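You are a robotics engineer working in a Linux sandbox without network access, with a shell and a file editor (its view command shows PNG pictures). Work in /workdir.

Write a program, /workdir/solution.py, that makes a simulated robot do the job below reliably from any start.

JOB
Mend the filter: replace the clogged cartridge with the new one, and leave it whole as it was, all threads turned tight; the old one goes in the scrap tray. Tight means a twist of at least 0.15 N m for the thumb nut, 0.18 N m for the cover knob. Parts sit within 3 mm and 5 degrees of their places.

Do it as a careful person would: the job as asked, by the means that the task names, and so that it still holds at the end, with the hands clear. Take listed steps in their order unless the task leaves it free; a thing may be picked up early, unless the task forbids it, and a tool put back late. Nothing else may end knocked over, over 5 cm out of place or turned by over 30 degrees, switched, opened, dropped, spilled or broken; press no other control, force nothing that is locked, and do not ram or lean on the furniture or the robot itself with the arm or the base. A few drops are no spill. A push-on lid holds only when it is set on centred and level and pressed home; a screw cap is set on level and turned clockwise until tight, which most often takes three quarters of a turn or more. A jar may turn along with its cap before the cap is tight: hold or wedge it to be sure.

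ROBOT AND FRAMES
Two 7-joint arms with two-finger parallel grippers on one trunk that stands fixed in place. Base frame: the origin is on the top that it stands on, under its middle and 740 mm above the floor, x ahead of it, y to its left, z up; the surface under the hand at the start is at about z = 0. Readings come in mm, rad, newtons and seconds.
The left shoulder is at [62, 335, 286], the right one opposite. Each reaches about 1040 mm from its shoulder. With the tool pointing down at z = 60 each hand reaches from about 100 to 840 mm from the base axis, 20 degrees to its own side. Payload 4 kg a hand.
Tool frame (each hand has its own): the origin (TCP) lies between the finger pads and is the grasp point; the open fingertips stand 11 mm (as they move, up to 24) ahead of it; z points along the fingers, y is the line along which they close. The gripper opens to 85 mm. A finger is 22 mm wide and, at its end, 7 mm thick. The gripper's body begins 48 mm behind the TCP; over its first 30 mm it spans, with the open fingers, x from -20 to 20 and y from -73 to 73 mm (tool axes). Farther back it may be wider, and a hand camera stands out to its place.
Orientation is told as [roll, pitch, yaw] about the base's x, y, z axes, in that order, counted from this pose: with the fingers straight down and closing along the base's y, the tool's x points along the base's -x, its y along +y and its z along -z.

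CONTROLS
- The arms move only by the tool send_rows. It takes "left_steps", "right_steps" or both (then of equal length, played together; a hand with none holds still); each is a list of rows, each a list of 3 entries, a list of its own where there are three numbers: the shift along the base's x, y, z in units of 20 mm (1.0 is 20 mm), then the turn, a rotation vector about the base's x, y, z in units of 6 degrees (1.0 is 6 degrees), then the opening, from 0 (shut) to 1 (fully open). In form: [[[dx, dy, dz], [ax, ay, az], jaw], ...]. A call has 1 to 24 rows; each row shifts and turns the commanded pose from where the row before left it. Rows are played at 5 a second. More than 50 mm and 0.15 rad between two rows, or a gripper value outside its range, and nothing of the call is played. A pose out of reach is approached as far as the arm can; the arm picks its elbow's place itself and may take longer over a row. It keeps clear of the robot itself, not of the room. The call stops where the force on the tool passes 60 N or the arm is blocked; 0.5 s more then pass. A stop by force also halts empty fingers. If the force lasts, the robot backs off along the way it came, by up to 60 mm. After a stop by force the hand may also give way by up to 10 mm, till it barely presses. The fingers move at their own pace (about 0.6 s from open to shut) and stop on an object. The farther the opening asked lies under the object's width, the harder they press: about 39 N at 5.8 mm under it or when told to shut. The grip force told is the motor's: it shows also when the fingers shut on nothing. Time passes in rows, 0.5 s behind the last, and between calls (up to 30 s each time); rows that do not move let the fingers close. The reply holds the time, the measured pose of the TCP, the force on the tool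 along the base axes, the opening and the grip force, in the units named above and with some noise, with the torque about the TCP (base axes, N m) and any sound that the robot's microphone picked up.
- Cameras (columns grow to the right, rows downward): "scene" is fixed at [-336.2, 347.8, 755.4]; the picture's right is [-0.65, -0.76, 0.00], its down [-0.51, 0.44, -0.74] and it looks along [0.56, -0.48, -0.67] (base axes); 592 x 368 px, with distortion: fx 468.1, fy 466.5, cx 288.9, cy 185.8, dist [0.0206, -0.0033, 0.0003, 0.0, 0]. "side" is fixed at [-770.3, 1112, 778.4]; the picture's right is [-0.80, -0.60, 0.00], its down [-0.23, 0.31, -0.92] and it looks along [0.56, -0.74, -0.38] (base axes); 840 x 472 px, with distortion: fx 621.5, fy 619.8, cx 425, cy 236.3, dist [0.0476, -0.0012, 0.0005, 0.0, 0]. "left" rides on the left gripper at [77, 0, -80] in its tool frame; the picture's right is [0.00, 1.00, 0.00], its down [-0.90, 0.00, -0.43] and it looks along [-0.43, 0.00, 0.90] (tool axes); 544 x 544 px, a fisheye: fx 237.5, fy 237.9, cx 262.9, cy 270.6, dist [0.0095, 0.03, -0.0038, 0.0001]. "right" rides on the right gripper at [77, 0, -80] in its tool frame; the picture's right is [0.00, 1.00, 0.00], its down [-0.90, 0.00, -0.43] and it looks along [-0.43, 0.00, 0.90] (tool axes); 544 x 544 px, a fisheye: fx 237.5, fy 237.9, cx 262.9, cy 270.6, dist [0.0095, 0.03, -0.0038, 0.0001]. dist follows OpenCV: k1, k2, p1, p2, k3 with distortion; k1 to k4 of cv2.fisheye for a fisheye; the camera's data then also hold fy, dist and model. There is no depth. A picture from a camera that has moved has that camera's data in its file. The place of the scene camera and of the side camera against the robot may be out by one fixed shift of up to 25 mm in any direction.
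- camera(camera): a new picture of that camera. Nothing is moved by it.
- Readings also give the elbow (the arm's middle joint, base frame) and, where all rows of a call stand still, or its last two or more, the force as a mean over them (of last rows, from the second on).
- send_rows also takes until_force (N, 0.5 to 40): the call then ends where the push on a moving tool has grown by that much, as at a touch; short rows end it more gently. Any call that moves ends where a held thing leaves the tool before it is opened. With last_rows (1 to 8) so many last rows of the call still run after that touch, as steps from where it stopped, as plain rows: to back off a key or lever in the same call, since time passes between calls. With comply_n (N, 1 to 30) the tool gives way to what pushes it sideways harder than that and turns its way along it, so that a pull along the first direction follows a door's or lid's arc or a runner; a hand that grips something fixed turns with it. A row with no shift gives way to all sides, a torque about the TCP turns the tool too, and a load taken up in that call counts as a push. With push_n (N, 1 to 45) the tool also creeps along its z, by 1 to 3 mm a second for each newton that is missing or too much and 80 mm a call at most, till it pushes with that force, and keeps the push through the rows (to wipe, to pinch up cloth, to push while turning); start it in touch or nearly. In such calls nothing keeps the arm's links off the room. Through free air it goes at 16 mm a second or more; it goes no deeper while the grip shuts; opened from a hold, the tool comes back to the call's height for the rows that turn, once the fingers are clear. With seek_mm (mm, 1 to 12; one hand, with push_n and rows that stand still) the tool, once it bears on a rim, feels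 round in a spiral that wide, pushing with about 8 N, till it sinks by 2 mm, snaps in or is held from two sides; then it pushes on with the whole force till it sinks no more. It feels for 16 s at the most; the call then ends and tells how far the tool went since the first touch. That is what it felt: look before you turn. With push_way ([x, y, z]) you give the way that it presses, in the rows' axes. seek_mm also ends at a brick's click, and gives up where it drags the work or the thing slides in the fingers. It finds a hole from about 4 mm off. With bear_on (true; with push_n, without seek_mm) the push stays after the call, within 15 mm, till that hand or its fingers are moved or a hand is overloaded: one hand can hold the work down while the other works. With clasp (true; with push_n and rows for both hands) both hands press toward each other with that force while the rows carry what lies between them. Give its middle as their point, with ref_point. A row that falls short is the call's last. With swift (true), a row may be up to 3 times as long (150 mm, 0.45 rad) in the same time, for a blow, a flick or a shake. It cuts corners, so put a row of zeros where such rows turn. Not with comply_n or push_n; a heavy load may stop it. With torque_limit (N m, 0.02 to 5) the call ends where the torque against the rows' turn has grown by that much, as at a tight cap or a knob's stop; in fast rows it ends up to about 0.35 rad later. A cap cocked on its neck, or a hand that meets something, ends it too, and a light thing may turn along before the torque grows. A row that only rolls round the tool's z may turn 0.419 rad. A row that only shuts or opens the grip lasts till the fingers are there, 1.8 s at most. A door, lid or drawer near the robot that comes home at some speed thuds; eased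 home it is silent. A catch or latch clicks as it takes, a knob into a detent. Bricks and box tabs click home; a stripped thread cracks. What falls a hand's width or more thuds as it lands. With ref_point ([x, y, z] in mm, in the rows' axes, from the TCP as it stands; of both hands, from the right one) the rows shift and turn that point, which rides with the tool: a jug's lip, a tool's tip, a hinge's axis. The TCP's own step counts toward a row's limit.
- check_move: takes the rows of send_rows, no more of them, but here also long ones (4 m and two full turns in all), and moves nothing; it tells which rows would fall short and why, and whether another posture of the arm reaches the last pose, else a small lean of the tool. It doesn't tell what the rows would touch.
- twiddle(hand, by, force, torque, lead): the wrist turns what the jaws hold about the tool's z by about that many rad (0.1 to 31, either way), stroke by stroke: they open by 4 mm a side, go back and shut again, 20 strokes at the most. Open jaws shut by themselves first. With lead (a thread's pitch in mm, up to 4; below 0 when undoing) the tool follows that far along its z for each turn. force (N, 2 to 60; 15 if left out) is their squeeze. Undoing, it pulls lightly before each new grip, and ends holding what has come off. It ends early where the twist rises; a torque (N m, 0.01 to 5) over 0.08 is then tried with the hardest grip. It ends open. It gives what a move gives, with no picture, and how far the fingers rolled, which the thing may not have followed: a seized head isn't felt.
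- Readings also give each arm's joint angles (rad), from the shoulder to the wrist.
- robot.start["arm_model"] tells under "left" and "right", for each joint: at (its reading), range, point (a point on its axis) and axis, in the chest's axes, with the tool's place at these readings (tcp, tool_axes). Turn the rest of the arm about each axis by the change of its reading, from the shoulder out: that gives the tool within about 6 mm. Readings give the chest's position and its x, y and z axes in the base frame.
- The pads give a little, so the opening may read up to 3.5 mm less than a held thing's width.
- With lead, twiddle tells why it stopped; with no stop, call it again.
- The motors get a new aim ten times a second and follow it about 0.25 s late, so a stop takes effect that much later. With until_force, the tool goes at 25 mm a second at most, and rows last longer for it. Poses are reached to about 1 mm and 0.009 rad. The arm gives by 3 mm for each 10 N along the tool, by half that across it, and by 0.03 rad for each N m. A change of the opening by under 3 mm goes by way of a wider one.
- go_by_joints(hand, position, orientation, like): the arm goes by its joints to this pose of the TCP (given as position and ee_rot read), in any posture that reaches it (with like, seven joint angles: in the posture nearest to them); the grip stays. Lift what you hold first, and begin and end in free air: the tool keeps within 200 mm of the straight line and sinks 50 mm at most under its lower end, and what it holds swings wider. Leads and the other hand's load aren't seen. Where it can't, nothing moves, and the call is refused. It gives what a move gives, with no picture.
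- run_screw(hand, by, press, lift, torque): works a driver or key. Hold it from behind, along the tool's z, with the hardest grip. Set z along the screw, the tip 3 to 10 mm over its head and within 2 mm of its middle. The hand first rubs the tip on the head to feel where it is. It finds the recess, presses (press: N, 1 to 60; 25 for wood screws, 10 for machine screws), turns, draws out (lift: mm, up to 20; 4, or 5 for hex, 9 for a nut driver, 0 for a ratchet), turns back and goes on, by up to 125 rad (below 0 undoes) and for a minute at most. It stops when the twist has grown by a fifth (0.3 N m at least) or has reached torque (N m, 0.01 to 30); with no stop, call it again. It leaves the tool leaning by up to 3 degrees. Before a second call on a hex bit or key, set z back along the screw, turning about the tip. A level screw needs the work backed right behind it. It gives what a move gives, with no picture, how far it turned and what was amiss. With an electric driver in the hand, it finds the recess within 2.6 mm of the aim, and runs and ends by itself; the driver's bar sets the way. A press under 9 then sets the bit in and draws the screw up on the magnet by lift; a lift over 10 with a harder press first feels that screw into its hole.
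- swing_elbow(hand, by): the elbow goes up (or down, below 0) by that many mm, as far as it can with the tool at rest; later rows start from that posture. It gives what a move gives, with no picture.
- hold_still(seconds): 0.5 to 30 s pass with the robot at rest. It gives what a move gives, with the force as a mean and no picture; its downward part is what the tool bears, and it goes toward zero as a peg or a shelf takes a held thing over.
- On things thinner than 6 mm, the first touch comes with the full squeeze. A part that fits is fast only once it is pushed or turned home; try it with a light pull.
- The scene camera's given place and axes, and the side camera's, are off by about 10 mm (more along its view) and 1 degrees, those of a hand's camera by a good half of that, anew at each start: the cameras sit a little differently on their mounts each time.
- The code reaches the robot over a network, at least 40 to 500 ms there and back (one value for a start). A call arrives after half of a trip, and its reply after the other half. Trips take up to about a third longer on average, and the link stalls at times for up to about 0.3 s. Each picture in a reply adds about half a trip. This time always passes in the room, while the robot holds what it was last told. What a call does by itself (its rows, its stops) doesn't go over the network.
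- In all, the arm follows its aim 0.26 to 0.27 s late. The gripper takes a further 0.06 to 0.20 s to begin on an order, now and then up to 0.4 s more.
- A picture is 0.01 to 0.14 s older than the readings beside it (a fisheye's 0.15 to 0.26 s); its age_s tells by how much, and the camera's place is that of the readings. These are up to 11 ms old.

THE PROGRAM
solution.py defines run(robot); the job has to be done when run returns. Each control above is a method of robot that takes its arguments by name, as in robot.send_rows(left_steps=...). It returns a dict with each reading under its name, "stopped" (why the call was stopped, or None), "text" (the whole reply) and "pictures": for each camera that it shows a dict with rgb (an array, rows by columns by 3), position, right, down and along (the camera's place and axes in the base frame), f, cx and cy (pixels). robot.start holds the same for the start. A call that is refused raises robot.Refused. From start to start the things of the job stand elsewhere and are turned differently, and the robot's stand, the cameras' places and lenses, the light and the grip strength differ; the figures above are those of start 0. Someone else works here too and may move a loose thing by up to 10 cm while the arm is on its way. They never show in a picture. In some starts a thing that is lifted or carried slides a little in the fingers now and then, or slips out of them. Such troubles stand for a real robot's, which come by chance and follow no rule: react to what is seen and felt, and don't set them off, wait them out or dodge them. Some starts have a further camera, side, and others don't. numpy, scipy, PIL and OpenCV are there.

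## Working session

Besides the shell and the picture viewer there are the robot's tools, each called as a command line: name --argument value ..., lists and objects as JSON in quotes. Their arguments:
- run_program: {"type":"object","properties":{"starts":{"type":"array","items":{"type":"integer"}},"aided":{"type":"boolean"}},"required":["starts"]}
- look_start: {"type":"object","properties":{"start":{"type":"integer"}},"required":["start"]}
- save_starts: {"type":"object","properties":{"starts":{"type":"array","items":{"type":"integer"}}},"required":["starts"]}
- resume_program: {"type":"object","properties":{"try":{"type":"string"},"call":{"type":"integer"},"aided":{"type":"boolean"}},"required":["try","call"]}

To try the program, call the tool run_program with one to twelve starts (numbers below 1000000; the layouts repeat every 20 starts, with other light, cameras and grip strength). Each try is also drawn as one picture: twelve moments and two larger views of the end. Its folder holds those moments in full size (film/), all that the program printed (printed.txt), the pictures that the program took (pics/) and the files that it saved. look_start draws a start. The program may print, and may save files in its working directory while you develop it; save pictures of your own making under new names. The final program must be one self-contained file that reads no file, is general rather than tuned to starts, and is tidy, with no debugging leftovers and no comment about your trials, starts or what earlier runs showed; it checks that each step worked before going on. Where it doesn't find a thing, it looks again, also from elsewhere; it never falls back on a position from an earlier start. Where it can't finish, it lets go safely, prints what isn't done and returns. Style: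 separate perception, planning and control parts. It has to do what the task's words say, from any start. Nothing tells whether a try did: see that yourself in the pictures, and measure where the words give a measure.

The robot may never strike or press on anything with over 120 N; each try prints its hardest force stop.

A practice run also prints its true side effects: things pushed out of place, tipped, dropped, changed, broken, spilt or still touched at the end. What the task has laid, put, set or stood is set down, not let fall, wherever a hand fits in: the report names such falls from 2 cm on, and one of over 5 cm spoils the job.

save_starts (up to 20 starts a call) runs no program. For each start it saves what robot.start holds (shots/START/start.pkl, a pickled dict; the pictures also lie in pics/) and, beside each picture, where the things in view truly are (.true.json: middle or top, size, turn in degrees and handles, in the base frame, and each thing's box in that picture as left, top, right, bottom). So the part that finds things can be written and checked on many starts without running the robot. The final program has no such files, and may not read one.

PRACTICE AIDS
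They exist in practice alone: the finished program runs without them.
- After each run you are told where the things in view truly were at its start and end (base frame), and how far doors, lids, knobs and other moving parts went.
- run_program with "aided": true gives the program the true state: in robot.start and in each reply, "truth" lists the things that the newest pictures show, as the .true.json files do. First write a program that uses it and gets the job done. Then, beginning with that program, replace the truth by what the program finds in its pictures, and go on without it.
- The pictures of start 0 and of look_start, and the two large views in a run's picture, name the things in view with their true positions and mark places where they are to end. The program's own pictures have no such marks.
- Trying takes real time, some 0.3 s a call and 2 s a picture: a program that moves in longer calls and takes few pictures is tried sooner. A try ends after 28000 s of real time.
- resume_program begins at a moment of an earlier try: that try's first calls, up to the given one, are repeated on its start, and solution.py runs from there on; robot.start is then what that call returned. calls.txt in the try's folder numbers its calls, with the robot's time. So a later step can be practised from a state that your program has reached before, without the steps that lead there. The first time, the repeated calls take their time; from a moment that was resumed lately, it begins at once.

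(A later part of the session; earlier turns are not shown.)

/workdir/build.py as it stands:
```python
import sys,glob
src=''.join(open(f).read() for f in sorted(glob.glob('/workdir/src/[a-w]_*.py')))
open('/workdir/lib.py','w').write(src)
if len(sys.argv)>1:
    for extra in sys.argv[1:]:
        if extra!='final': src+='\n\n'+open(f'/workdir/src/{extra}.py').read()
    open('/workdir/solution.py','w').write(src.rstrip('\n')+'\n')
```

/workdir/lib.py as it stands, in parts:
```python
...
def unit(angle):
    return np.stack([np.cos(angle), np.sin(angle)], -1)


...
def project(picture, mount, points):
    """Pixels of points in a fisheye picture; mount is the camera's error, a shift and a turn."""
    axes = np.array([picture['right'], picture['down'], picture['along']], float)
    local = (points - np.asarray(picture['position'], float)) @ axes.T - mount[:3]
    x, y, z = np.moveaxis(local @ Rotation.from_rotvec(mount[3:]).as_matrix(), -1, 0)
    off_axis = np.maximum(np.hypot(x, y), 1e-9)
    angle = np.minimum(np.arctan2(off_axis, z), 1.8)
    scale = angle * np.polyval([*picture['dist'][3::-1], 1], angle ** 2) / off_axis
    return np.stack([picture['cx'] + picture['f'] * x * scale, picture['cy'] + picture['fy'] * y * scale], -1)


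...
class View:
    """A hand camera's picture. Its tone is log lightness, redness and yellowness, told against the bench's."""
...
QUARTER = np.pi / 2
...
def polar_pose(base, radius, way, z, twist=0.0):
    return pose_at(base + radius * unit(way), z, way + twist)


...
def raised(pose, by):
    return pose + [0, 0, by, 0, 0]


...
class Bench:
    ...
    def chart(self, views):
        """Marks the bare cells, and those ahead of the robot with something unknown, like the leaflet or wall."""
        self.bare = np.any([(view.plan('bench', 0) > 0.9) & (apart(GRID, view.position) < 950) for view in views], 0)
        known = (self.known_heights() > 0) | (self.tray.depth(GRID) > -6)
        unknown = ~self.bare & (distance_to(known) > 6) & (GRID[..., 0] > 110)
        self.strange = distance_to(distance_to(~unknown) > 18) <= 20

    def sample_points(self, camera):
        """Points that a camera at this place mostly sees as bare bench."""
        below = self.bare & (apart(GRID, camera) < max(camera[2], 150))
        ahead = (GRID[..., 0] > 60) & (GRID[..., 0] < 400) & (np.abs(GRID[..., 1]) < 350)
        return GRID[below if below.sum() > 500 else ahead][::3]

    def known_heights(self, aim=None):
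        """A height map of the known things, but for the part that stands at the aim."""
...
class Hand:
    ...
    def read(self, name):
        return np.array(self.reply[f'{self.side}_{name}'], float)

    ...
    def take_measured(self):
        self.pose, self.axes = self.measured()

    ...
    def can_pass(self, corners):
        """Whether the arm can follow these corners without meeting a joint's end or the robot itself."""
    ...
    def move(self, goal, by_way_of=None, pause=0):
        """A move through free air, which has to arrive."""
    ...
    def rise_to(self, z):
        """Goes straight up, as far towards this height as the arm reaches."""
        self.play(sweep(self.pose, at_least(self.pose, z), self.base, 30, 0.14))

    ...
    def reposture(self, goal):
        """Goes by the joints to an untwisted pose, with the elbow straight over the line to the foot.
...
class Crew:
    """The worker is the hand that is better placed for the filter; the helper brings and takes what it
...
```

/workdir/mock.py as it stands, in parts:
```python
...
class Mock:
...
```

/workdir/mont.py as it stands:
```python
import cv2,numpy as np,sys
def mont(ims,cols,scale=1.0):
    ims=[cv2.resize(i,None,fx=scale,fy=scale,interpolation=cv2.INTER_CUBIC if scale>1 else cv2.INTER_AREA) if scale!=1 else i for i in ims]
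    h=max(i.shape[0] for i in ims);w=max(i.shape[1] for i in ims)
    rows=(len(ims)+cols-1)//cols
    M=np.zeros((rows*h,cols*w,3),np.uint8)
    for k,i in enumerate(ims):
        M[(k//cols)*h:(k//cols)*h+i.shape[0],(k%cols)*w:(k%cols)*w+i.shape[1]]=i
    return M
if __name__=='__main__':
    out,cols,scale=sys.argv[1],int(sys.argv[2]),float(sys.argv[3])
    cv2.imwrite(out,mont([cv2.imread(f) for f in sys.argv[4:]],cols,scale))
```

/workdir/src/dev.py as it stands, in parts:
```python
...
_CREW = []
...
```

```bash
cd /workdir && python3 lv.py 024_start65 262 280 aqr; echo; python3 lv.py 024_start66 270 300 aqr; echo;  python3 lv.py 024_start69 335 350 aqr
```

```text
262 t507 L set_jaws<grip 1 p 81.8,-199.9,27.5 r -0.003,-0.004,-1.532 F 0.4,0.1,-0.1 Tz -0.01 w 33.5 q 1.3,0.9,-0.4,1.5,0.5,0.8,2.8,159,18,550
# turn_over left [  81.27 -200.19   16.  ] -1.5707963267948966
263 t508 L move<turn_over 2 p 80.4,-198.8,72.7 r -0.003,-0.004,-1.531 F 1.1,0.0,-0.3 Tz 0.01 w 33.5 q 1.3,0.8,-0.5,1.5,0.4,0.9,2.8,158,43,577
# carry_into_the_open left
265 t515 L move<go 24 p 442.2,39.9,73.1 r 0.000,-0.002,1.325 F 0.1,0.5,-0.1 Tz 0.01 w 33.5 q 0.8,0.7,0.3,1.7,-0.2,0.8,1.4,249,139,606
266 t518 L move<go 11 p 539.9,179.0,79.3 r -0.004,-0.003,2.440 F 0.3,-0.2,0.3 Tz -0.01 w 33.5 q 0.6,0.8,0.6,1.6,-0.5,0.9,0.8,297,158,587
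# carry_into_the_open -> (array([540., 180.]), np.float64(-0.7027543495038702))
267 t519 L move<turn_over 3 p 539.5,179.7,57.4 r -0.003,-0.003,2.438 F 0.5,-0.0,-0.7 Tz -0.02 w 33.5 q 0.6,0.8,0.5,1.6,-0.5,0.8,0.8,312,159,580
268 t524 L feel<turn_over 20 uf=4.0 p 540.2,180.2,27.9 r -0.003,-0.003,2.438 F -0.3,0.8,0.7 Tz -0.01 w 33.5 q 0.6,0.8,0.5,1.7,-0.5,0.8,0.8,323,154,564 STOP18 force on
269 t525 L set_jaws<release 1 p 540.1,180.1,27.8 r -0.003,-0.003,2.438 F 0.2,0.1,0.1 Tz 0.02 w 45.7 q 0.6,0.8,0.5,1.7,-0.5,0.8,0.8,323,154,564
270 t526 L move<turn_over 1 p 539.9,180.2,32.4 r -0.003,-0.002,2.438 F 0.0,0.9,-0.7 Tz 0.02 w 45.7 q 0.6,0.8,0.5,1.7,-0.5,0.8,0.8,321,157,565
271 t529 L move<turn_over 9 p 533.7,185.0,29.0 r -0.007,0.916,2.440 F 0.2,0.2,0.6 Tz 0.0 w 45.7 q -0.8,1.5,-1.1,2.3,-0.3,-0.8,1.6,346,634,331
272 t530 L set_jaws<grip 1 p 533.5,184.8,28.6 r -0.005,0.916,2.440 F -0.1,-0.1,-0.3 Tz -0.04 w 33.5 q -0.8,1.5,-1.1,2.3,-0.3,-0.8,1.6,346,634,331
273 t531 L move<turn_over 1 p 533.1,184.5,56.5 r -0.007,0.916,2.440 F -0.2,-0.7,-0.3 Tz -0.02 w 33.5 q -0.8,1.4,-1.1,2.4,-0.3,-0.8,1.6,343,630,372
274 t535 L move<turn_over 14 p 535.6,167.4,62.6 r 0.004,-0.578,2.444 F -0.9,0.8,0.4 Tz 0.01 w 33.5 q 0.6,1.2,0.6,0.9,-0.3,1.7,0.5,381,106,440 STOP13 arm was hardest press of base, trunk or a
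# !!! TROUBLE the left hand did not get where it was sent (stopped in row 13 (left hand): the arm was blocked (forearm on something outside); the commanded pose is now the measured one)
# recover the left hand did not get where it was sent (stopped in row 13 (left hand): the arm was blocked (forearm on something outside); the commanded pose is now the measured one)
275 t537 L feel<back_off 24 uf=10 p 533.9,167.7,77.8 r 0.002,-0.588,2.444 F -0.1,-0.4,0.1 Tz 0.01 w 33.5 q 0.6,1.2,0.6,0.9,-0.3,1.7,0.5,375,106,451 STOP6 arm was hardest press of base, trunk
276 t538 L set_jaws<release 1 p 533.9,167.6,77.8 r 0.002,-0.588,2.444 F 0.1,0.0,-0.1 Tz 0.02 w 49.0 q 0.6,1.2,0.6,0.9,-0.3,1.7,0.5,375,106,451  hardest press of base, trunk or arm so far: 15
277 t544 L feel<back_off 24 uf=10 p 516.1,168.8,144.8 r 0.009,-0.607,2.443 F -0.3,0.9,-0.5 Tz 0.01 w 49.0 q 0.6,1.1,0.6,0.9,-0.2,1.8,0.5,360,113,492 STOP21 arm was hardest press of base, tru
# find NEW [533.9 167.7] False
# do [533.9 167.7] False
279 t547 L move<go 8 p 533.3,167.4,239.7 r 0.000,-0.002,2.812 F 0.1,-0.1,0.2 Tz -0.02 w 49.0 q 0.8,0.6,0.7,1.4,-0.4,1.3,0.3,233,178,638  hardest press of base, trunk or arm so far: 150 N | s
280 PIC left W522,174,17/t90 C320,-68,31 N201,-200,6/y30 K189,60,11/y-31 O261,150,20 T261,150,4/y-55
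# examine [524. 172.]

270 check NO right hand would fall short: row 13 (row 13: the arm would meet the other arm; short by 14.0 mm and 0.0 rad; no clear posture reaches the last pose from here; it does with the t
271 check NO right hand would fall short: row 13 (row 13: the arm would meet the other arm; short by 17.0 mm and 0.0 rad; no clear posture reaches the last pose from here; it does with the t
273 t576 R move<go 19 p 85.9,147.8,241.3 r 0.004,-0.004,-1.630 F 0.3,0.3,0.1 Tz 0.0 w 57.9 q 1.1,0.5,-0.6,1.5,0.3,1.2,-0.3,153,-141,650
274 PIC right W77,215,16 C140,100,31 N188,255,6/y-117 K188,170,11/y-14 O509,372,20 T509,373,4/y-158
fit NEW foot 0.0 at 76.9,215.8 d -15.1,3.8 e 0.79 c 1.00  err -0.1,0.8 tf 0
276 t582 R move<go 17 p 75.4,214.5,106.7 r 0.002,-0.002,2.585 F -0.2,-0.0,0.2 Tz -0.04 w 57.9 q 1.6,0.7,0.0,1.4,-0.0,1.0,-2.1,69,-43,596
277 PIC right W77,215,16 C140,100,31 N188,255,6/y-117 K188,170,11/y-14 O509,372,20 T509,373,4/y-158
fit NEW foot 0.0 at 76.9,215.9 d -0.1,0.1 ph 60 e 0.77 c 1.00  err -0.1,0.9 tf 0
278 t584 R move<close_on 1 p 75.5,214.8,82.1 r 0.002,-0.002,2.585 F 0.6,0.9,0.1 Tz -0.02 w 57.9 q 1.6,0.8,0.0,1.4,-0.0,0.9,-2.1,64,-31,585
279 t588 R feel<close_on 13 uf=4.0 p 77.3,215.5,35.7 r 0.002,-0.002,2.585 F 0.5,-0.1,0.0 Tz -0.03 w 57.9 q 1.6,0.9,0.0,1.5,-0.0,0.8,-2.1,68,-13,562
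280 t589 R set_jaws<grip 1 p 77.4,215.4,35.9 r 0.002,-0.002,2.585 F 0.1,-0.2,-0.1 Tz 0.01 w 34.0 q 1.6,0.9,0.0,1.5,-0.0,0.8,-2.1,73,-15,562
281 t590 R move<pick 1 p 76.7,215.9,54.4 r 0.002,-0.002,2.585 F -0.6,-0.1,0.0 Tz 0.03 w 34.0 q 1.6,0.8,0.0,1.5,-0.0,0.9,-2.1,69,-21,570
# pick -> True
# fetch -> True
# set_on NEW
283 t595 R move<go 16 p 296.8,242.0,160.1 r 0.000,-0.002,-1.967 F -0.3,0.1,0.0 Tz -0.01 w 34.0 q 1.0,0.9,-0.4,1.0,0.3,1.3,-0.2,237,-55,550
# slide_on NEW 42
284 t600 R feel<bears_over 24 uf=4 p 296.7,240.1,113.9 r 0.002,-0.002,-1.969 F -0.1,-1.2,0.1 Tz -0.03 w 34.0 q 1.0,0.9,-0.4,1.1,0.3,1.2,-0.2,245,-47,536
285 t606 R feel<bears_over 24 uf=4 p 296.2,241.0,77.7 r 0.002,-0.002,-1.969 F -0.7,0.1,0.4 Tz 0.0 w 34.0 q 1.0,1.0,-0.4,1.1,0.4,1.1,-0.2,250,-39,519 STOP23 force on
286 t607 R set_jaws<release 1 p 296.2,240.2,77.8 r 0.002,-0.002,-1.969 F -0.1,-0.0,0.1 Tz -0.05 w 49.5 q 1.0,1.0,-0.4,1.1,0.4,1.1,-0.2,255,-40,523
# feel_foot NEW
287 t608 R move<feel_foot 1 p 298.2,238.8,123.1 r 0.000,0.000,-1.969 F 0.4,0.7,-0.1 Tz 0.01 w 49.5 q 1.0,0.9,-0.4,1.1,0.3,1.2,-0.2,248,-52,541
288 t610 R set_jaws<feel_foot 1 p 298.0,238.7,122.2 r 0.002,-0.002,-1.963 F 0.0,0.1,0.1 Tz 0.02 w 19.8 q 1.0,0.9,-0.4,1.1,0.3,1.2,-0.2,246,-51,538
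289 t614 R feel<feel_foot 16 uf=4.0 p 296.8,241.0,98.4 r 0.000,-0.002,-1.962 F 0.5,-0.4,0.9 Tz 0.03 w 19.8 q 1.0,1.0,-0.4,1.1,0.4,1.2,-0.2,249,-45,529 STOP16 force on
290 t615 R move<feel_foot 1 p 296.2,242.5,121.9 r 0.000,-0.002,-1.963 F 0.1,0.1,-1.1 Tz -0.02 w 19.8 q 1.0,0.9,-0.4,1.0,0.3,1.2,-0.2,244,-50,539
# feel_foot -> 42.400000000000006
# SABOTAGE NUT 1.5707963267948966
292 t617 R move<go 1 p 298.7,241.2,156.3 r 0.002,0.000,-1.962 F -0.7,0.5,-0.4 Tz 0.01 w 19.8 q 1.0,0.9,-0.4,1.0,0.3,1.3,-0.2,239,-53,552
293 t619 R move<go 5 p 189.0,255.5,128.9 r 0.000,-0.005,-1.789 F -0.6,0.0,0.3 Tz 0.01 w 19.8 q 1.2,0.9,-0.4,1.1,0.4,1.2,-0.2,196,-35,555
294 PIC right W296,241,58 C140,100,31 N188,255,6/y-117 K188,170,11/y-14 O509,372,20 T509,373,4/y-158
fit NUT foot 0.0 at 187.9,256.3 d 1.0,0.7 e 0.80 c 1.00  err -0.1,1.3 tf 0
# stand_up Posture(centre=array([187.94, 256.33,   6.  ]), way=np.float64(4.497549766461839), lean=1.5707963267948966, match=1)
# !!! TROUBLE the NUT lies where no hand gets at it
295 t623 R set_jaws<release 1 p 189.2,255.5,128.8 r 0.000,-0.005,-1.780 F -0.0,-0.2,-0.1 Tz -0.03 w 45.5 q 1.2,0.9,-0.4,1.1,0.4,1.2,-0.2,197,-37,556
296 t627 R feel<back_off 15 uf=10 p 185.3,255.2,183.4 r 0.000,-0.004,-1.780 F 0.4,0.5,-0.4 Tz -0.03 w 45.5 q 1.2,0.8,-0.4,1.1,0.3,1.3,-0.2,191,-45,571
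298 t632 R move<go 21 p 264.2,-256.5,432.4 r -0.002,0.004,-2.785 F -0.8,-0.5,0.7 Tz 0.0 w 45.5 q 0.3,-0.2,-0.0,1.6,-0.0,1.7,0.0,-31,-362,695
299 t634 R reposture<rest  p 266.7,-254.5,429.5 r -0.002,0.002,-2.792 F 0.3,0.8,-0.8 Tz -0.01 w 45.5 q 0.4,-0.2,0.0,1.7,0.0,1.7,0.0,-26,-366,698

335 t565 L move<turn_over 3 p 291.7,-115.9,56.8 r -0.002,0.002,1.648 F 0.3,-0.1,-0.6 Tz -0.03 w 33.2 q 0.8,0.8,-0.4,1.6,0.4,0.8,0.0,270,113,580
336 t569 L feel<turn_over 20 uf=4.0 p 291.6,-115.7,28.8 r -0.004,0.002,1.648 F 0.8,0.5,0.7 Tz 0.01 w 33.2 q 0.8,0.8,-0.4,1.6,0.5,0.7,0.0,274,100,566 STOP17 force on
337 t570 L set_jaws<release 1 p 291.6,-115.6,28.7 r -0.002,0.002,1.648 F 0.0,-0.1,0.1 Tz 0.0 w 46.2 q 0.8,0.8,-0.4,1.6,0.5,0.7,0.0,274,100,566
338 t571 L move<turn_over 1 p 291.6,-115.6,34.6 r -0.004,0.003,1.648 F 0.7,-0.2,0.4 Tz 0.01 w 46.2 q 0.8,0.8,-0.4,1.6,0.4,0.8,0.0,275,102,569
339 t574 L move<turn_over 9 p 291.2,-108.1,29.0 r -0.003,0.916,1.651 F -0.2,-0.1,0.7 Tz -0.02 w 46.2 q 0.5,1.0,-0.3,2.4,0.5,-0.9,0.4,374,165,511
340 t575 L set_jaws<grip 1 p 291.1,-108.1,28.8 r -0.003,0.916,1.651 F 0.1,0.1,0.1 Tz -0.04 w 34.2 q 0.5,1.0,-0.3,2.4,0.5,-0.9,0.4,374,165,511
341 t576 L move<turn_over 1 p 290.2,-108.0,57.6 r -0.004,0.918,1.653 F -0.1,-0.3,-0.4 Tz 0.01 w 34.2 q 0.5,0.9,-0.3,2.4,0.5,-0.9,0.4,354,178,547
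342 t579 L move<turn_over 14 p 292.1,-129.2,52.5 r -0.002,-0.653,1.651 F -0.2,-0.2,0.3 Tz 0.0 w 34.2 q 1.2,1.3,0.0,0.7,0.2,1.8,0.3,205,-43,414
343 t583 L feel<turn_over 20 uf=4.0 p 292.5,-128.4,25.1 r -0.002,-0.653,1.651 F -0.1,-0.3,0.5 Tz -0.01 w 34.2 q 1.2,1.3,0.0,0.7,0.2,1.8,0.3,206,-44,402 STOP17 force on
344 t584 L set_jaws<release 1 p 292.5,-128.3,25.0 r -0.002,-0.653,1.651 F 0.1,0.2,0.1 Tz -0.01 w 46.0 q 1.2,1.3,0.0,0.7,0.2,1.8,0.3,206,-44,402
345 t586 L move<turn_over 2 p 293.9,-155.5,60.0 r -0.002,-0.651,1.651 F -0.1,0.3,-0.6 Tz 0.02 w 46.0 q 1.2,1.4,0.0,0.4,0.1,2.0,0.3,203,-56,378
346 t588 L move<turn_over 5 p 293.5,-140.9,87.9 r -0.002,-0.398,1.648 F -0.3,0.5,-0.4 Tz 0.01 w 46.0 q 1.0,1.1,-0.5,1.0,0.5,1.6,0.0,272,28,491
# !!! TROUBLE the left hand did not get where it was sent (out of reach)
# recover the left hand did not get where it was sent (out of reach)
347 t589 L set_jaws<release 1 p 293.6,-141.0,88.0 r 0.000,-0.398,1.648 F 0.2,-0.3,0.0 Tz 0.02 w 62.1 q 1.0,1.1,-0.5,1.0,0.5,1.6,0.0,272,28,491
348 t590 L feel<back_off 24 uf=10 p 293.6,-141.0,88.0 r 0.000,-0.398,1.648 F 0.4,-0.7,-0.1 Tz 0.02 w 62.1 q 1.0,1.1,-0.5,1.0,0.5,1.6,0.0,272,28,491
# find NEW [ 292. -116.] False
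# do [ 292. -116.] False
349 check NO left hand would fall short: row 2, 3, 4, 5, 6, 7 (row 2: the arm would meet the other arm; short by 3.0 mm and 0.0 rad; another posture of the arm reaches the last pose)
350 check NO left hand would fall short: row 2, 3, 4, 5, 6 (row 2: the arm would meet the other arm; short by 13.0 mm and 0.122 rad; another posture of the arm reaches the last pose)
```

```bash
cd /workdir && for s in 64 65 67 68 69 70 71; do echo == $s; grep -E "SABOTAGE |examine ->|TROUBLE|carry_into_the_open ->|^# examine \[" runs/024_start$s/log.txt | sed -e 's/np.float64//g; s/array//g; s/Posture(centre=//; s/# //' -e 's/\([0-9]\.[0-9][0-9]\)[0-9]*/\1/g; s/carry_into_the_open/open/; s/examine/ex/' | tr '\n' ';' | cut -c1-1500; echo; done
```

```text
== 64
SABOTAGE thumb nut 3.14;open -> (([560., 352.]), (0.44));!!! TROUBLE the thumb nut was lost;ex [568. 352.] ;ex -> ([563., 346.,   6.]), way=(0.0), lean=0, match=0.89);!!! TROUBLE the thread of the thumb nut does not catch;ex [136. 120.] ;ex -> ([129.5, 114.5,   6. ]), way=(0.0), lean=0, match=0.89);open -> (([560., 352.]), (0.44));ex [564. 356.] ;ex -> ([558.5, 353. ,   6. ]), way=(0.0), lean=0, match=0.90);SABOTAGE cover knob 1.57;open -> (([560., 352.]), (0.44));!!! TROUBLE the cover knob was lost;ex [676. 156.] ;ex [556. 136.] ;ex [568. 348.] ;ex -> ([565. , 345. ,  16.2]), way=(-2.94), lean=1.57, match=0.79);open -> (([560., 352.]), (0.44));ex [676. 156.] ;ex [556. 136.] ;ex [416. 500.] ;ex [552. 348.] ;ex -> ([561. , 351.5,  11. ]), way=(0.0), lean=0, match=0.85);

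== 65
SABOTAGE new cartridge 1.57;open -> (([540., 180.]), (-0.70));!!! TROUBLE the left hand did not get where it was sent (stopped in row 13 (left hand): the arm was blocked (forearm on something outside); the commanded pose is now the measured one);ex [524. 172.] ;ex -> ([523. , 173.5,  17. ]), way=(2.19), lean=1.57, match=0.70);!!! TROUBLE the new cartridge was lost;ex [536. 172.] ;ex -> ([530. , 179.5,  16. ]), way=(0.0), lean=0, match=0.70);SABOTAGE cover 3.14;open -> (([376.,  60.]), (1.29));!!! TROUBLE the cover was lost;ex [384.  68.] ;ex -> ([378. ,  61.5,  30.5]), way=(0.0), lean=3.14, match=0.81);open -> (([328., -92.]), (-1.80));ex [328. -88.] ;ex -> ([328.5, -90. ,  30.5]), way=(0.0), lean=0, match=0.84);

== 67
SABOTAGE cover 1.57;open -> (([548., 208.]), (0.15));!!! TROUBLE the cover was lost;ex [560. 204.] ;ex -> ([556.5, 209. ,  27. ]), way=(-3.04), lean=1.57, match=0.68);open -> (([548., 208.]), (0.15));ex [544. 204.] ;ex -> ([548. , 207. ,  30.5]), way=(0.0), lean=0, match=0.74);SABOTAGE cover knob 0.96;open -> (([548., 208.]), (0.15));!!! TROUBLE the cover knob was lost;ex [556. 196.] ;ex -> ([549.  , 200.  ,  14.99]), way=(-0.16), lean=0.96, match=0.75);open -> (([548., 208.]), (0.15));ex [552. 204.] ;ex -> ([549., 207.,  11.]), way=(0.0), lean=0, match=0.83);

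== 68
SABOTAGE thumb nut 3.14;open -> (([372.,  88.]), (1.32));!!! TROUBLE the thumb nut was lost;ex [376.  88.] ;ex -> ([372.5,  84. ,   6. ]), way=(0.0), lean=0, match=0.90);!!! TROUBLE the thread of the thumb nut does not catch;ex [296. 116.] ;ex -> ([292.5, 111.5,   6. ]), way=(0.0), lean=0, match=0.90);open -> (([372.,  88.]), (1.32));ex [376.  92.] ;ex -> ([373. ,  84.5,   6. ]), way=(0.0), lean=0, match=0.90);SABOTAGE cover knob 1.57;open -> (([368.,  64.]), (1.30));!!! TROUBLE the cover knob was lost;ex [372.  68.] ;ex -> ([371.5,  64.5,  16.2]), way=(-1.86), lean=1.57, match=0.75);open -> (([ 296., -112.]), (-1.88));ex [ 300. -116.] ;ex -> ([ 295., -113.,   11.]), way=(0.0), lean=0, match=0.82);

== 69
SABOTAGE new cartridge 1.57;open -> (([ 292., -116.]), (-1.49));!!! TROUBLE the new cartridge was lost;ex [ 292. -124.] ;ex -> ([ 288. , -117.5,   17. ]), way=(1.63), lean=1.57, match=0.79);open -> (([ 292., -116.]), (-1.49));!!! TROUBLE the left hand did not get where it was sent (out of reach);ex [ 292. -124.] ;ex -> ([ 290.5, -117.5,   16. ]), way=(0.0), lean=0, match=0.79);SABOTAGE cover 3.14;open -> (([ 252., -132.]), (-0.77));!!! TROUBLE the cover was lost;ex [ 256. -140.] ;ex -> ([ 250. , -132. ,   30.5]), way=(0.0), lean=3.14, match=0.73);open -> (([ 252., -132.]), (-0.77));ex [ 252. -128.] ;ex -> ([ 251. , -133. ,   30.5]), way=(0.0), lean=0, match=0.80);

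== 70
SABOTAGE thumb nut 1.57;open -> (([328., 124.]), (1.83));!!! TROUBLE the thumb nut was lost;ex [332. 116.] ;ex -> ([330.5, 115. ,  16. ]), way=(1.83), lean=1.57, match=0.81);open -> (([328., 124.]), (1.83));ex [332. 136.] ;ex -> ([329.5, 128. ,   6. ]), way=(0.0), lean=0, match=0.89);SABOTAGE cover knob 3.14;open -> (([ 288., -116.]), (-0.69));!!! TROUBLE the cover knob was lost;ex [ 292. -116.] ;ex -> ([ 286. , -112.5,   11. ]), way=(0.0), lean=3.14, match=0.82);ex [ 320. -160.] ;ex -> ([ 315. , -157.5,   11. ]), way=(0.0), lean=3.14, match=0.84);open -> (([ 288., -116.]), (-0.69));ex [ 296. -120.] ;ex -> ([ 288.5, -116. ,   11. ]), way=(0.0), lean=0, match=0.85);

== 71
SABOTAGE cover 1.57;open -> (([560., 308.]), (0.35));!!! TROUBLE the cover was lost;ex [552. 304.] ;ex -> ([556.5, 304. ,  27. ]), way=(-2.78), lean=1.57, match=0.82);open -> (([560., 308.]), (0.35));ex [556. 304.] ;ex -> ([559.5, 307. ,  30.5]), way=(0.0), lean=0, match=0.77);SABOTAGE cover knob 0.96;open -> (([560., 308.]), (0.35));!!! TROUBLE the cover knob was lost;ex [572. 304.] ;ex -> ([565.5 , 308.5 ,  14.99]), way=(0.29), lean=0.96, match=0.85);open -> (([560., 308.]), (0.35));ex [564. 304.] ;ex -> ([560. , 308.5,  11. ]), way=(0.0), lean=0, match=0.85);
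```

```bash
cd /workdir && grep -E "^  27[4579] " runs/024_start65/log.txt | cut -c150-520; ls runs/024_start65/film; grep -n -E "^ *27[2-8]\b" runs/024_start65/calls.txt | cut -c1-200; python3 - <<'E'
import pickle
st=pickle.load(open('shots/5/start.pkl','rb'))
for k,v in st['arm_model']['left'].items():print(k,v)
E
python3 vv.py 024_start65 280 ; python3 - <<'E'
import cv2,glob,numpy as np
a=cv2.imread('/workdir/v/a.png');b=[cv2.imread(f) for f in sorted(glob.glob('/workdir/shots/5/pics/*.png')) if 'scene' in f or 'side' in f]
b=[cv2.resize(x,(int(x.shape[1]*544/x.shape[0]),544)) for x in b[:1]]
cv2.imwrite('/workdir/v/a.png',np.hstack([a]+b))
E
```

```text
row 13 (left hand): the arm was blocked (forearm on something ou the left forearm leant on something, up to 176 N | hardest press of base, trunk or arm so far: 150 N | stops so far: 1
5,106,451 STOP row 6 (left hand): the arm was blocked; the commanded pose is no the left forearm leant on something, up to 31 N | hardest press of base, trunk or arm so far: 150 N | stops so far: 2
60,113,492 STOP row 21 (left hand): the arm was blocked (forearm on something ou the left forearm leant on something, up to 68 N | hardest press of base, trunk or arm so far: 150 N | stops so far: 3
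ess of base, trunk or arm so far: 150 N | stops so far: 3
00_0s.png
01_42s.png
02_85s.png
03_144s.png
04_204s.png
05_295s.png
06_415s.png
07_576s.png
08_754s.png
09_932s.png
10_1089s.png
11_1256s.png
272:272 530.3 s send_rows
273:273 531.2 s send_rows
274:274 535.2 s send_rows
275:275 537.1 s send_rows
276:276 538.2 s send_rows
277:277 543.9 s send_rows
278:278 544.3 s check_move
at [0.60144, 0.47351, -0.08901, 0.93672, 0.04084, 1.73346, 2.46737]
range [[-3.05433, 3.05433], [-2.19911, 2.19911], [-3.05433, 3.05433], [0.03491, 2.53073], [-3.05433, 3.05433], [-2.04204, 2.04204], [-3.05433, 3.05433]]
point [[60.0, 330.0, -128.3], [63.0, 334.4, 0.0], [145.7, 285.4, 187.3], [220.8, 226.2, 374.8], [377.5, 92.8, 408.7], [459.1, 27.4, 425.8], [458.9, 27.3, 258.3]]
axis [[0.0, 0.0, -1.0], [0.5658, 0.8245, 0.0], [0.3759, -0.258, 0.89], [0.6289, 0.7764, -0.0406], [0.771, -0.616, 0.1615], [0.6243, 0.7812, -0.0002], [-0.0005, 0.0001, -1.0]]
slides [False, False, False, False, False, False, False]
tcp [458.8, 27.3, 116.3]
tool_axes [[-1.0, -0.0001, 0.0005], [-0.0001, 1.0, 0.0001], [-0.0005, 0.0001, -1.0]]
```

View /workdir/v/a.png

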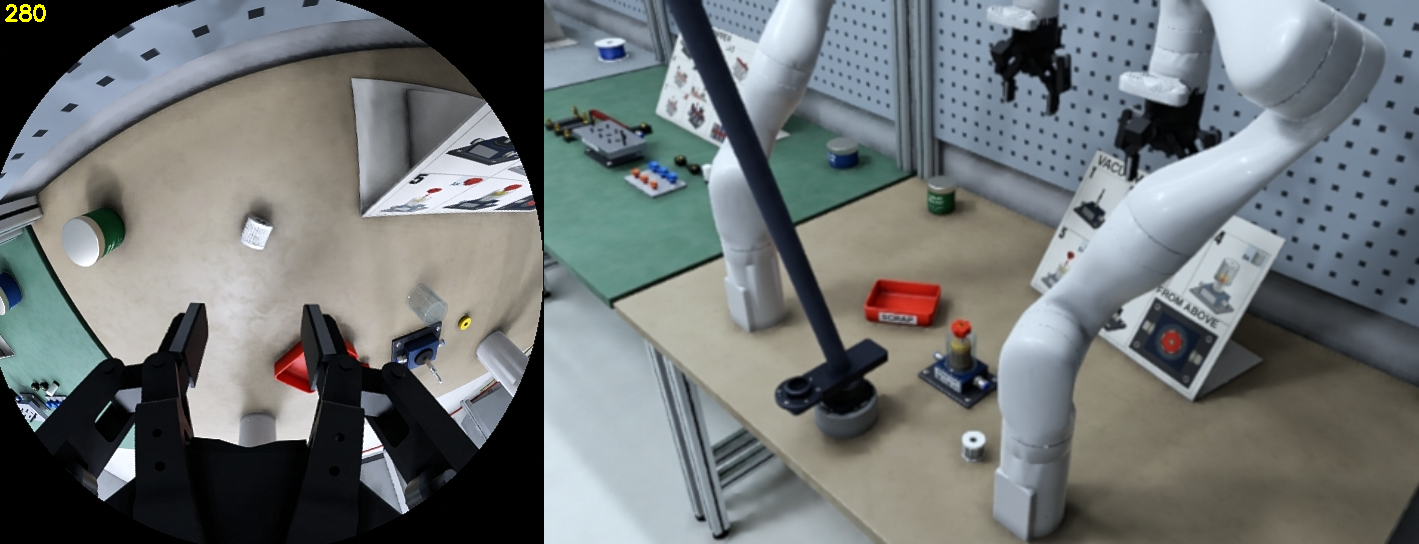

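```bash
cd /workdir
cat data.py; cat > t20.py <<'E'
import sys,numpy as np,cv2,mock,lib as S
from mont import mont
from scipy import ndimage
ims=[]
for n in range(20,40):
    M=mock.Mock(n);c=S.Crew(M);b=c.bench
    V=[S.View(M.V[h.side],h.lens,b.sample_points(M.V[h.side]['position'])) for h in c.hands]
    b.stud,b.tray,b.loose[S.NEW]=M.stud,M.tray,M.parts[S.NEW][:2];b.chart(V)
    im=np.zeros(b.bare.shape+(3,),np.uint8);im[b.strange]=(90,90,160);im[b.bare]=(200,200,200)
    if hasattr(b,'beyond'):im[b.beyond]=(160,60,0)
    im[b.known_heights()>0]=(0,160,0)
    im=np.ascontiguousarray(im[::-1,::-1]);cv2.putText(im,str(n),(4,16),0,.6,(0,255,255),2);ims.append(im)
cv2.imwrite('v/a.png',mont(ims,4))
E
python3 t20.py
cat > src/x4.py <<'E'
def _run(robot):
    crew = Crew(robot); _CREW.append(crew); hand, other = crew.hands
    other.rise_to(400); other.reposture(polar_pose(other.base, 220, 0.35, 430)); hand.rise_to(400)
    r = {24: 350, 44: 420, 64: 490}[int(__import__('os').getcwd().split('start')[-1][:2])]
    for twist in (0, 0.8, 1.2, 1.57, 2.0, 2.5, -0.8, -1.2, -1.57, -2.0, -2.5):
        hand.reposture(polar_pose(hand.base, 380, 0.5, 330))
        p = polar_pose(hand.base, r, 0.5, 105, twist)
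        try:
            hand.move(raised(p, 60)); hand.move(p, pause=2)
            out = []
            for tilt in (0.92, -0.65, 0.92, 0):
                goal = np.r_[p[:4], tilt]
                if not hand.can_pass([goal]): out.append('NO'); continue
                hand.move(goal, pause=2)
                e = hand.read('elbow'); d = e[:2] - hand.base
                out.append('q6 %4.1f e %4d %4d %3d' % (hand.read('joint angles')[5], d @ unit(0.5), d @ unit(0.5 + QUARTER), e[2]))
            print('%5.2f' % twist, ' | '.join(out))
        except Failure as e: print(twist, out, str(e)[40:120]); hand.take_measured()
        hand.rise_to(250)
E
python3 build.py dev x4; grep SEED runs/024_start64/log.txt
```

```text
import pickle,glob,numpy as np,cv2
def sv(s):
    d=glob.glob(f'runs/01[45]_start{s}')[0]
    V={k:pickle.load(open(f'{d}/sv_{k}.pkl','rb')) for k in('left','right')}
    st=pickle.load(open(f'{d}/start.pkl','rb'))
    T={}
    for t in st['truth']+V['left']['truth']+V['right']['truth']: T[t['name']]=t
    return V,T,st
# SEED 64 /workdir/runs/024_start64
```

View /workdir/v/a.png

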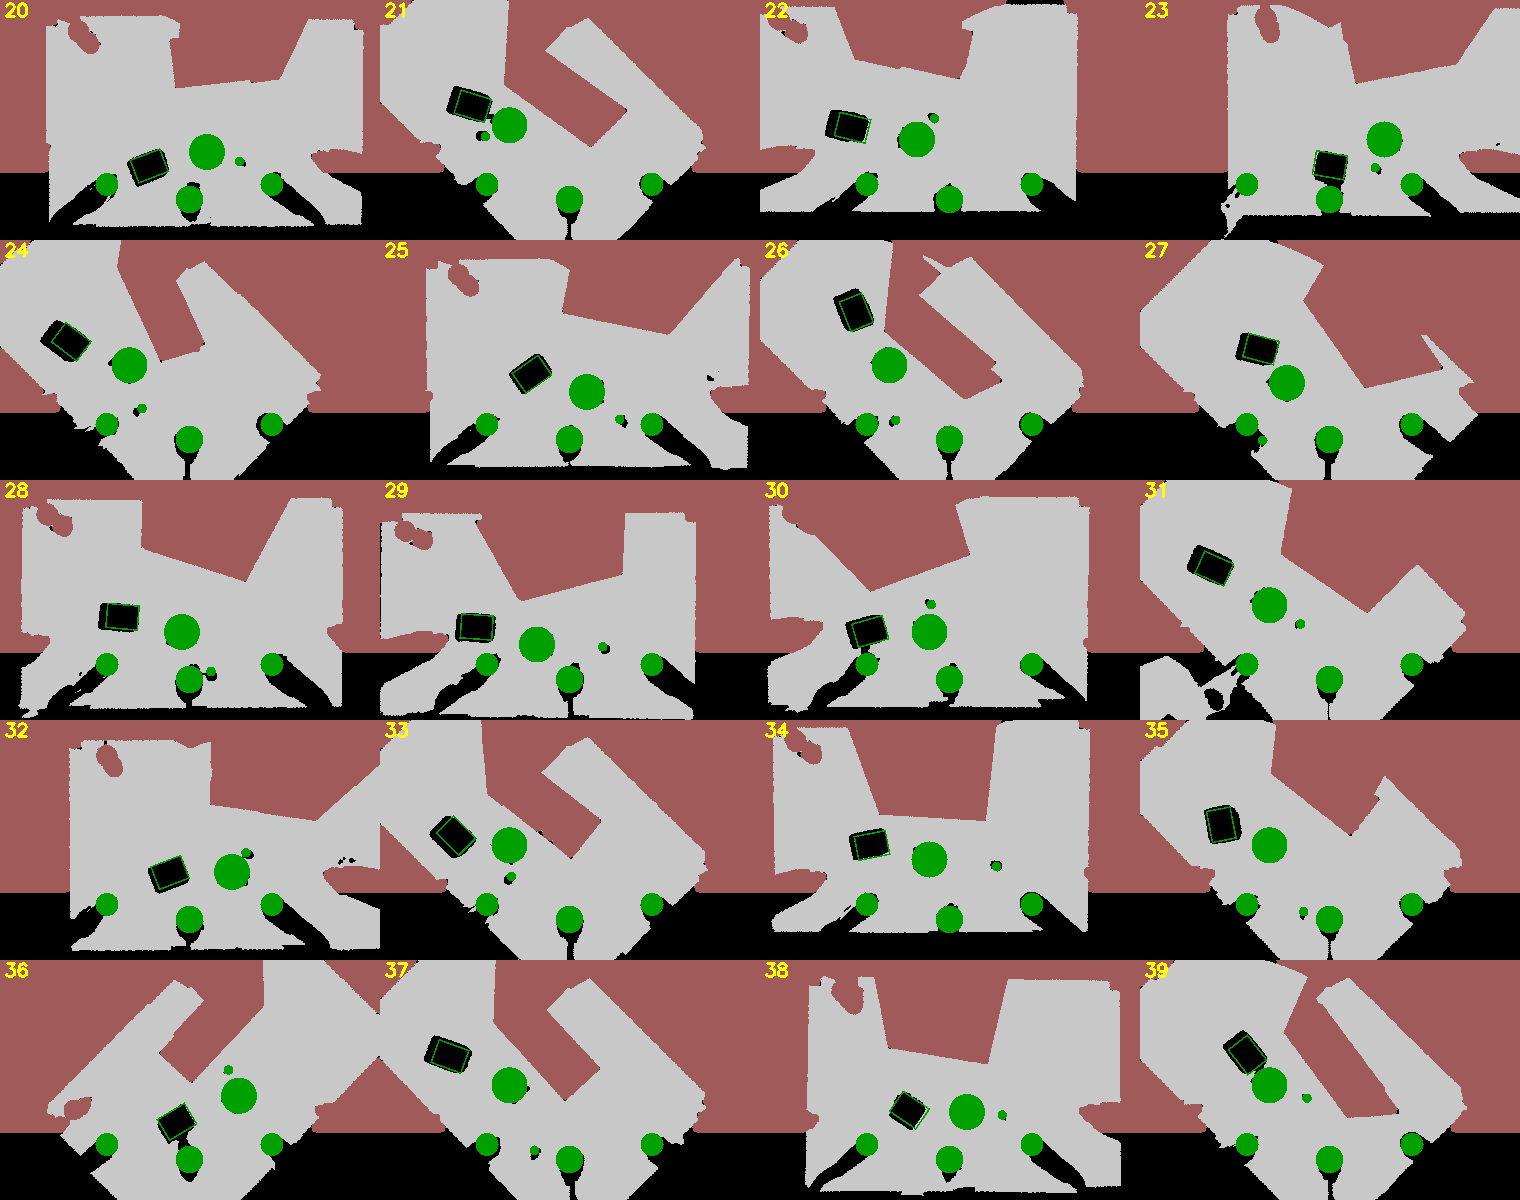

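run_program --starts '[24,44,64]' --aided true

```text
start 24: the program ran to its end; ended at 295 s after 133 calls; force stops 0; side effects: none; picture: runs/025_start24/film.png
truly, at the start (base frame, mm): new cartridge middle [124.0, 190.0, 16.0], turned 108.0 degrees; filter cover middle [297.0, 240.0, 67.0], turned -135.0 degrees; thumb nut middle [297.0, 240.0, 80.0], turned -135.0 degrees; cover knob middle [297.0, 240.0, 108.0], turned -135.0 degrees; clogged cartridge middle [297.0, 240.0, 58.0], turned -135.0 degrees; vac scrap top [391.0, 473.0, 4.0], turned -127.0 degrees; filter leaflet middle [539.0, 102.0, 133.0], turned -155.0 degrees; scrap tray middle [391.0, 473.0, 18.0], turned -127.0 degrees
truly, at the end (base frame, mm): new cartridge middle [124.0, 190.0, 16.0], turned 108.0 degrees; filter cover middle [297.0, 240.0, 67.0], turned -135.0 degrees; thumb nut middle [297.0, 240.0, 80.0], turned -135.0 degrees; cover knob middle [297.0, 240.0, 108.0], turned -135.0 degrees; clogged cartridge middle [297.0, 240.0, 58.0], turned -135.0 degrees; vac scrap top [391.0, 473.0, 4.0], turned -127.0 degrees; scrap tray middle [391.0, 473.0, 18.0], turned -127.0 degrees
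 0.00 NO | q6  1.5 e  308  -25 569 | NO | q6  0.6 e  167  -15 674
 0.80 q6 -0.1 e   22 -367 489 | q6  1.3 e  283   66 588 | q6 -0.1 e   21 -363 489 | q6  0.6 e  168  -22 671
 1.20 q6  0.5 e   71 -342 520 | q6  1.2 e  250   98 609 | q6  0.5 e   74 -339 522 | q6  0.6 e  165  -26 669
 1.57 q6  0.9 e  156 -307 529 | q6  1.0 e  211  124 625 | q6  0.9 e  144 -317 520 | q6  0.6 e  170  -46 668
 2.00 q6  1.3 e  232 -261 515 | q6  0.6 e  140  183 638 | q6  1.3 e  236 -258 517 | q6  0.6 e  168  -45 669
 2.50 q6  1.6 e  309 -196 494 | q6 -0.3 e   72  315 555 | q6  1.6 e  306 -205 489 | q6  0.7 e  167  -68 661
-0.80 q6 -0.1 e   11  376 468 | q6  1.3 e  273 -102 588 | q6 -0.1 e   12  376 471 | q6  0.6 e  168   -2 672
-1.20 q6  0.6 e   90  321 542 | q6  1.1 e  239 -128 608 | q6  0.6 e   94  315 545 | q6  0.6 e  169    7 670
-1.57 q6  1.0 e  177  269 554 | q6  0.9 e  199 -149 624 | q6  1.0 e  167  282 549 | q6  0.6 e  168   28 668
-2.00 q6  1.3 e  260  216 537 | q6  0.5 e  129 -212 625 | q6  1.3 e  257  218 534 | q6  0.6 e  168   22 669
-2.50 q6  1.6 e  316  160 509 | q6  1.2 e  272   64 603 | q6  1.7 e  282  299 368 | q6  1.0 e  211  232 569
returned at t=295 calls=133 pics=0 cpu=1

start 44: the program ran to its end; ended at 272 s after 133 calls; force stops 0; side effects: none; picture: runs/025_start44/film.png
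truly, at the start (base frame, mm): new cartridge middle [124.0, 190.0, 16.0], turned 108.0 degrees; filter cover middle [297.0, 240.0, 67.0], turned -135.0 degrees; thumb nut middle [297.0, 240.0, 80.0], turned -135.0 degrees; cover knob middle [297.0, 240.0, 108.0], turned -135.0 degrees; clogged cartridge middle [297.0, 240.0, 58.0], turned -135.0 degrees; vac scrap top [391.0, 473.0, 4.0], turned -127.0 degrees; filter leaflet middle [539.0, 102.0, 133.0], turned -155.0 degrees; scrap tray middle [391.0, 473.0, 18.0], turned -127.0 degrees
truly, at the end (base frame, mm): new cartridge middle [124.0, 190.0, 16.0], turned 108.0 degrees; filter cover middle [297.0, 240.0, 67.0], turned -135.0 degrees; thumb nut middle [297.0, 240.0, 80.0], turned -135.0 degrees; cover knob middle [297.0, 240.0, 108.0], turned -135.0 degrees; clogged cartridge middle [297.0, 240.0, 58.0], turned -135.0 degrees; vac scrap top [391.0, 473.0, 4.0], turned -127.0 degrees; scrap tray middle [391.0, 473.0, 18.0], turned -127.0 degrees
 0.00 NO | q6  1.6 e  344  -24 526 | NO | q6  0.7 e  212  -21 650
 0.80 q6 -0.0 e   84 -358 494 | q6  1.5 e  317   64 551 | q6 -0.0 e   87 -353 490 | q6  0.7 e  212  -27 647
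 1.20 q6  0.5 e  125 -338 503 | q6  1.3 e  285   94 582 | q6  0.6 e  125 -335 508 | q6  0.7 e  211  -37 647
 1.57 q6  1.0 e  193 -300 506 | q6  1.1 e  251  110 603 | q6  1.0 e  193 -300 505 | q6  0.8 e  212  -45 649
 2.00 q6  1.4 e  268 -262 473 | q6  0.7 e  199  143 625 | q6  1.4 e  271 -257 477 | q6  0.8 e  213  -66 642
 2.50 q6  1.8 e  343 -185 439 | q6 -0.2 e  124  279 573 | q6  1.8 e  343 -182 445 | q6  0.8 e  215  -79 642
-0.80 q6 -0.0 e   78  367 472 | q6  1.4 e  306 -114 549 | q6 -0.0 e   76  369 476 | q6  0.7 e  210   -9 651
-1.20 q6  0.6 e  148  299 542 | q6  1.2 e  270 -140 576 | q6  0.6 e  151  296 544 | q6  0.7 e  214    5 647
-1.57 q6  1.1 e  221  259 534 | q6  1.0 e  231 -153 598 | q6  1.1 e  217  259 536 | q6  0.7 e  211   17 648
-2.00 q6  1.4 e  285  220 498 | q6  0.6 e  179 -177 620 | q6  1.4 e  291  213 501 | q6  0.7 e  211   27 647
-2.50 q6  1.8 e  349  156 459 | q6 -0.1 e  132 -242 600 | q6  1.8 e  347  163 457 | q6  0.7 e  213   55 642
returned at t=272 calls=133 pics=0 cpu=1

start 64: the program ran to its end; ended at 275 s after 135 calls; force stops 0; side effects: none; picture: runs/025_start64/film.png
truly, at the start (base frame, mm): new cartridge middle [124.0, 190.0, 16.0], turned 108.0 degrees; filter cover middle [297.0, 240.0, 67.0], turned -135.0 degrees; thumb nut middle [297.0, 240.0, 80.0], turned -135.0 degrees; cover knob middle [297.0, 240.0, 108.0], turned -135.0 degrees; clogged cartridge middle [297.0, 240.0, 58.0], turned -135.0 degrees; vac scrap top [391.0, 473.0, 4.0], turned -127.0 degrees; filter leaflet middle [539.0, 102.0, 133.0], turned -155.0 degrees; scrap tray middle [391.0, 473.0, 18.0], turned -127.0 degrees
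truly, at the end (base frame, mm): new cartridge middle [124.0, 190.0, 16.0], turned 108.0 degrees; filter cover middle [297.0, 240.0, 67.0], turned -135.0 degrees; thumb nut middle [297.0, 240.0, 80.0], turned -135.0 degrees; cover knob middle [297.0, 240.0, 108.0], turned -135.0 degrees; clogged cartridge middle [297.0, 240.0, 58.0], turned -135.0 degrees; vac scrap top [391.0, 473.0, 4.0], turned -127.0 degrees; scrap tray middle [391.0, 473.0, 18.0], turned -127.0 degrees
 0.00 q6 -1.0 e  276   62 598 | q6  1.9 e  382  -11 462 | q6 -1.0 e  275   61 598 | q6  0.9 e  254  -13 622
 0.80 q6  0.0 e  132 -344 487 | q6  1.6 e  352   73 498 | q6  0.0 e  139 -342 490 | q6  0.9 e  254  -20 623
 1.20 q6  0.6 e  173 -332 475 | q6  1.4 e  323   84 540 | q6  0.6 e  171 -330 480 | q6  0.9 e  256  -50 617
 1.57 q6  1.1 e  236 -298 465 | q6  1.2 e  290   97 573 | q6  1.1 e  233 -300 464 | q6  0.9 e  254  -67 611
 2.00 q6  1.5 e  310 -244 432 | q6  0.9 e  251   96 609 | q6  1.5 e  310 -245 434 | q6  0.9 e  258  -74 608
 2.50 q6  2.0 e  384 -137 383 | q6  0.1 e  180  204 607 | q6  2.0 e  386 -131 381 | q6  0.9 e  253  -60 613
-0.80 q6  0.0 e  131  350 477 | q6  1.6 e  344 -108 501 | q6  0.0 e  132  344 483 | q6  0.9 e  255  -13 620
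-1.20 q6  0.7 e  191  287 522 | q6  1.3 e  308 -135 536 | q6  0.7 e  193  286 527 | q6  0.8 e  252    8 622
-1.57 q6  1.1 e  255  257 497 | q6  1.1 e  272 -146 571 | q6  1.1 e  256  253 502 | q6  0.9 e  253   20 619
-2.00 q6  1.6 e  316  216 448 | q6  0.7 e  231 -147 607 | q6  1.6 e  319  218 451 | q6  0.9 e  253   44 619
-2.50 q6  2.0 e  389  129 386 | q6  0.1 e  180 -204 604 | q6  2.0 e  387  127 385 | q6  0.9 e  253   39 619
returned at t=275 calls=135 pics=0 cpu=1
```

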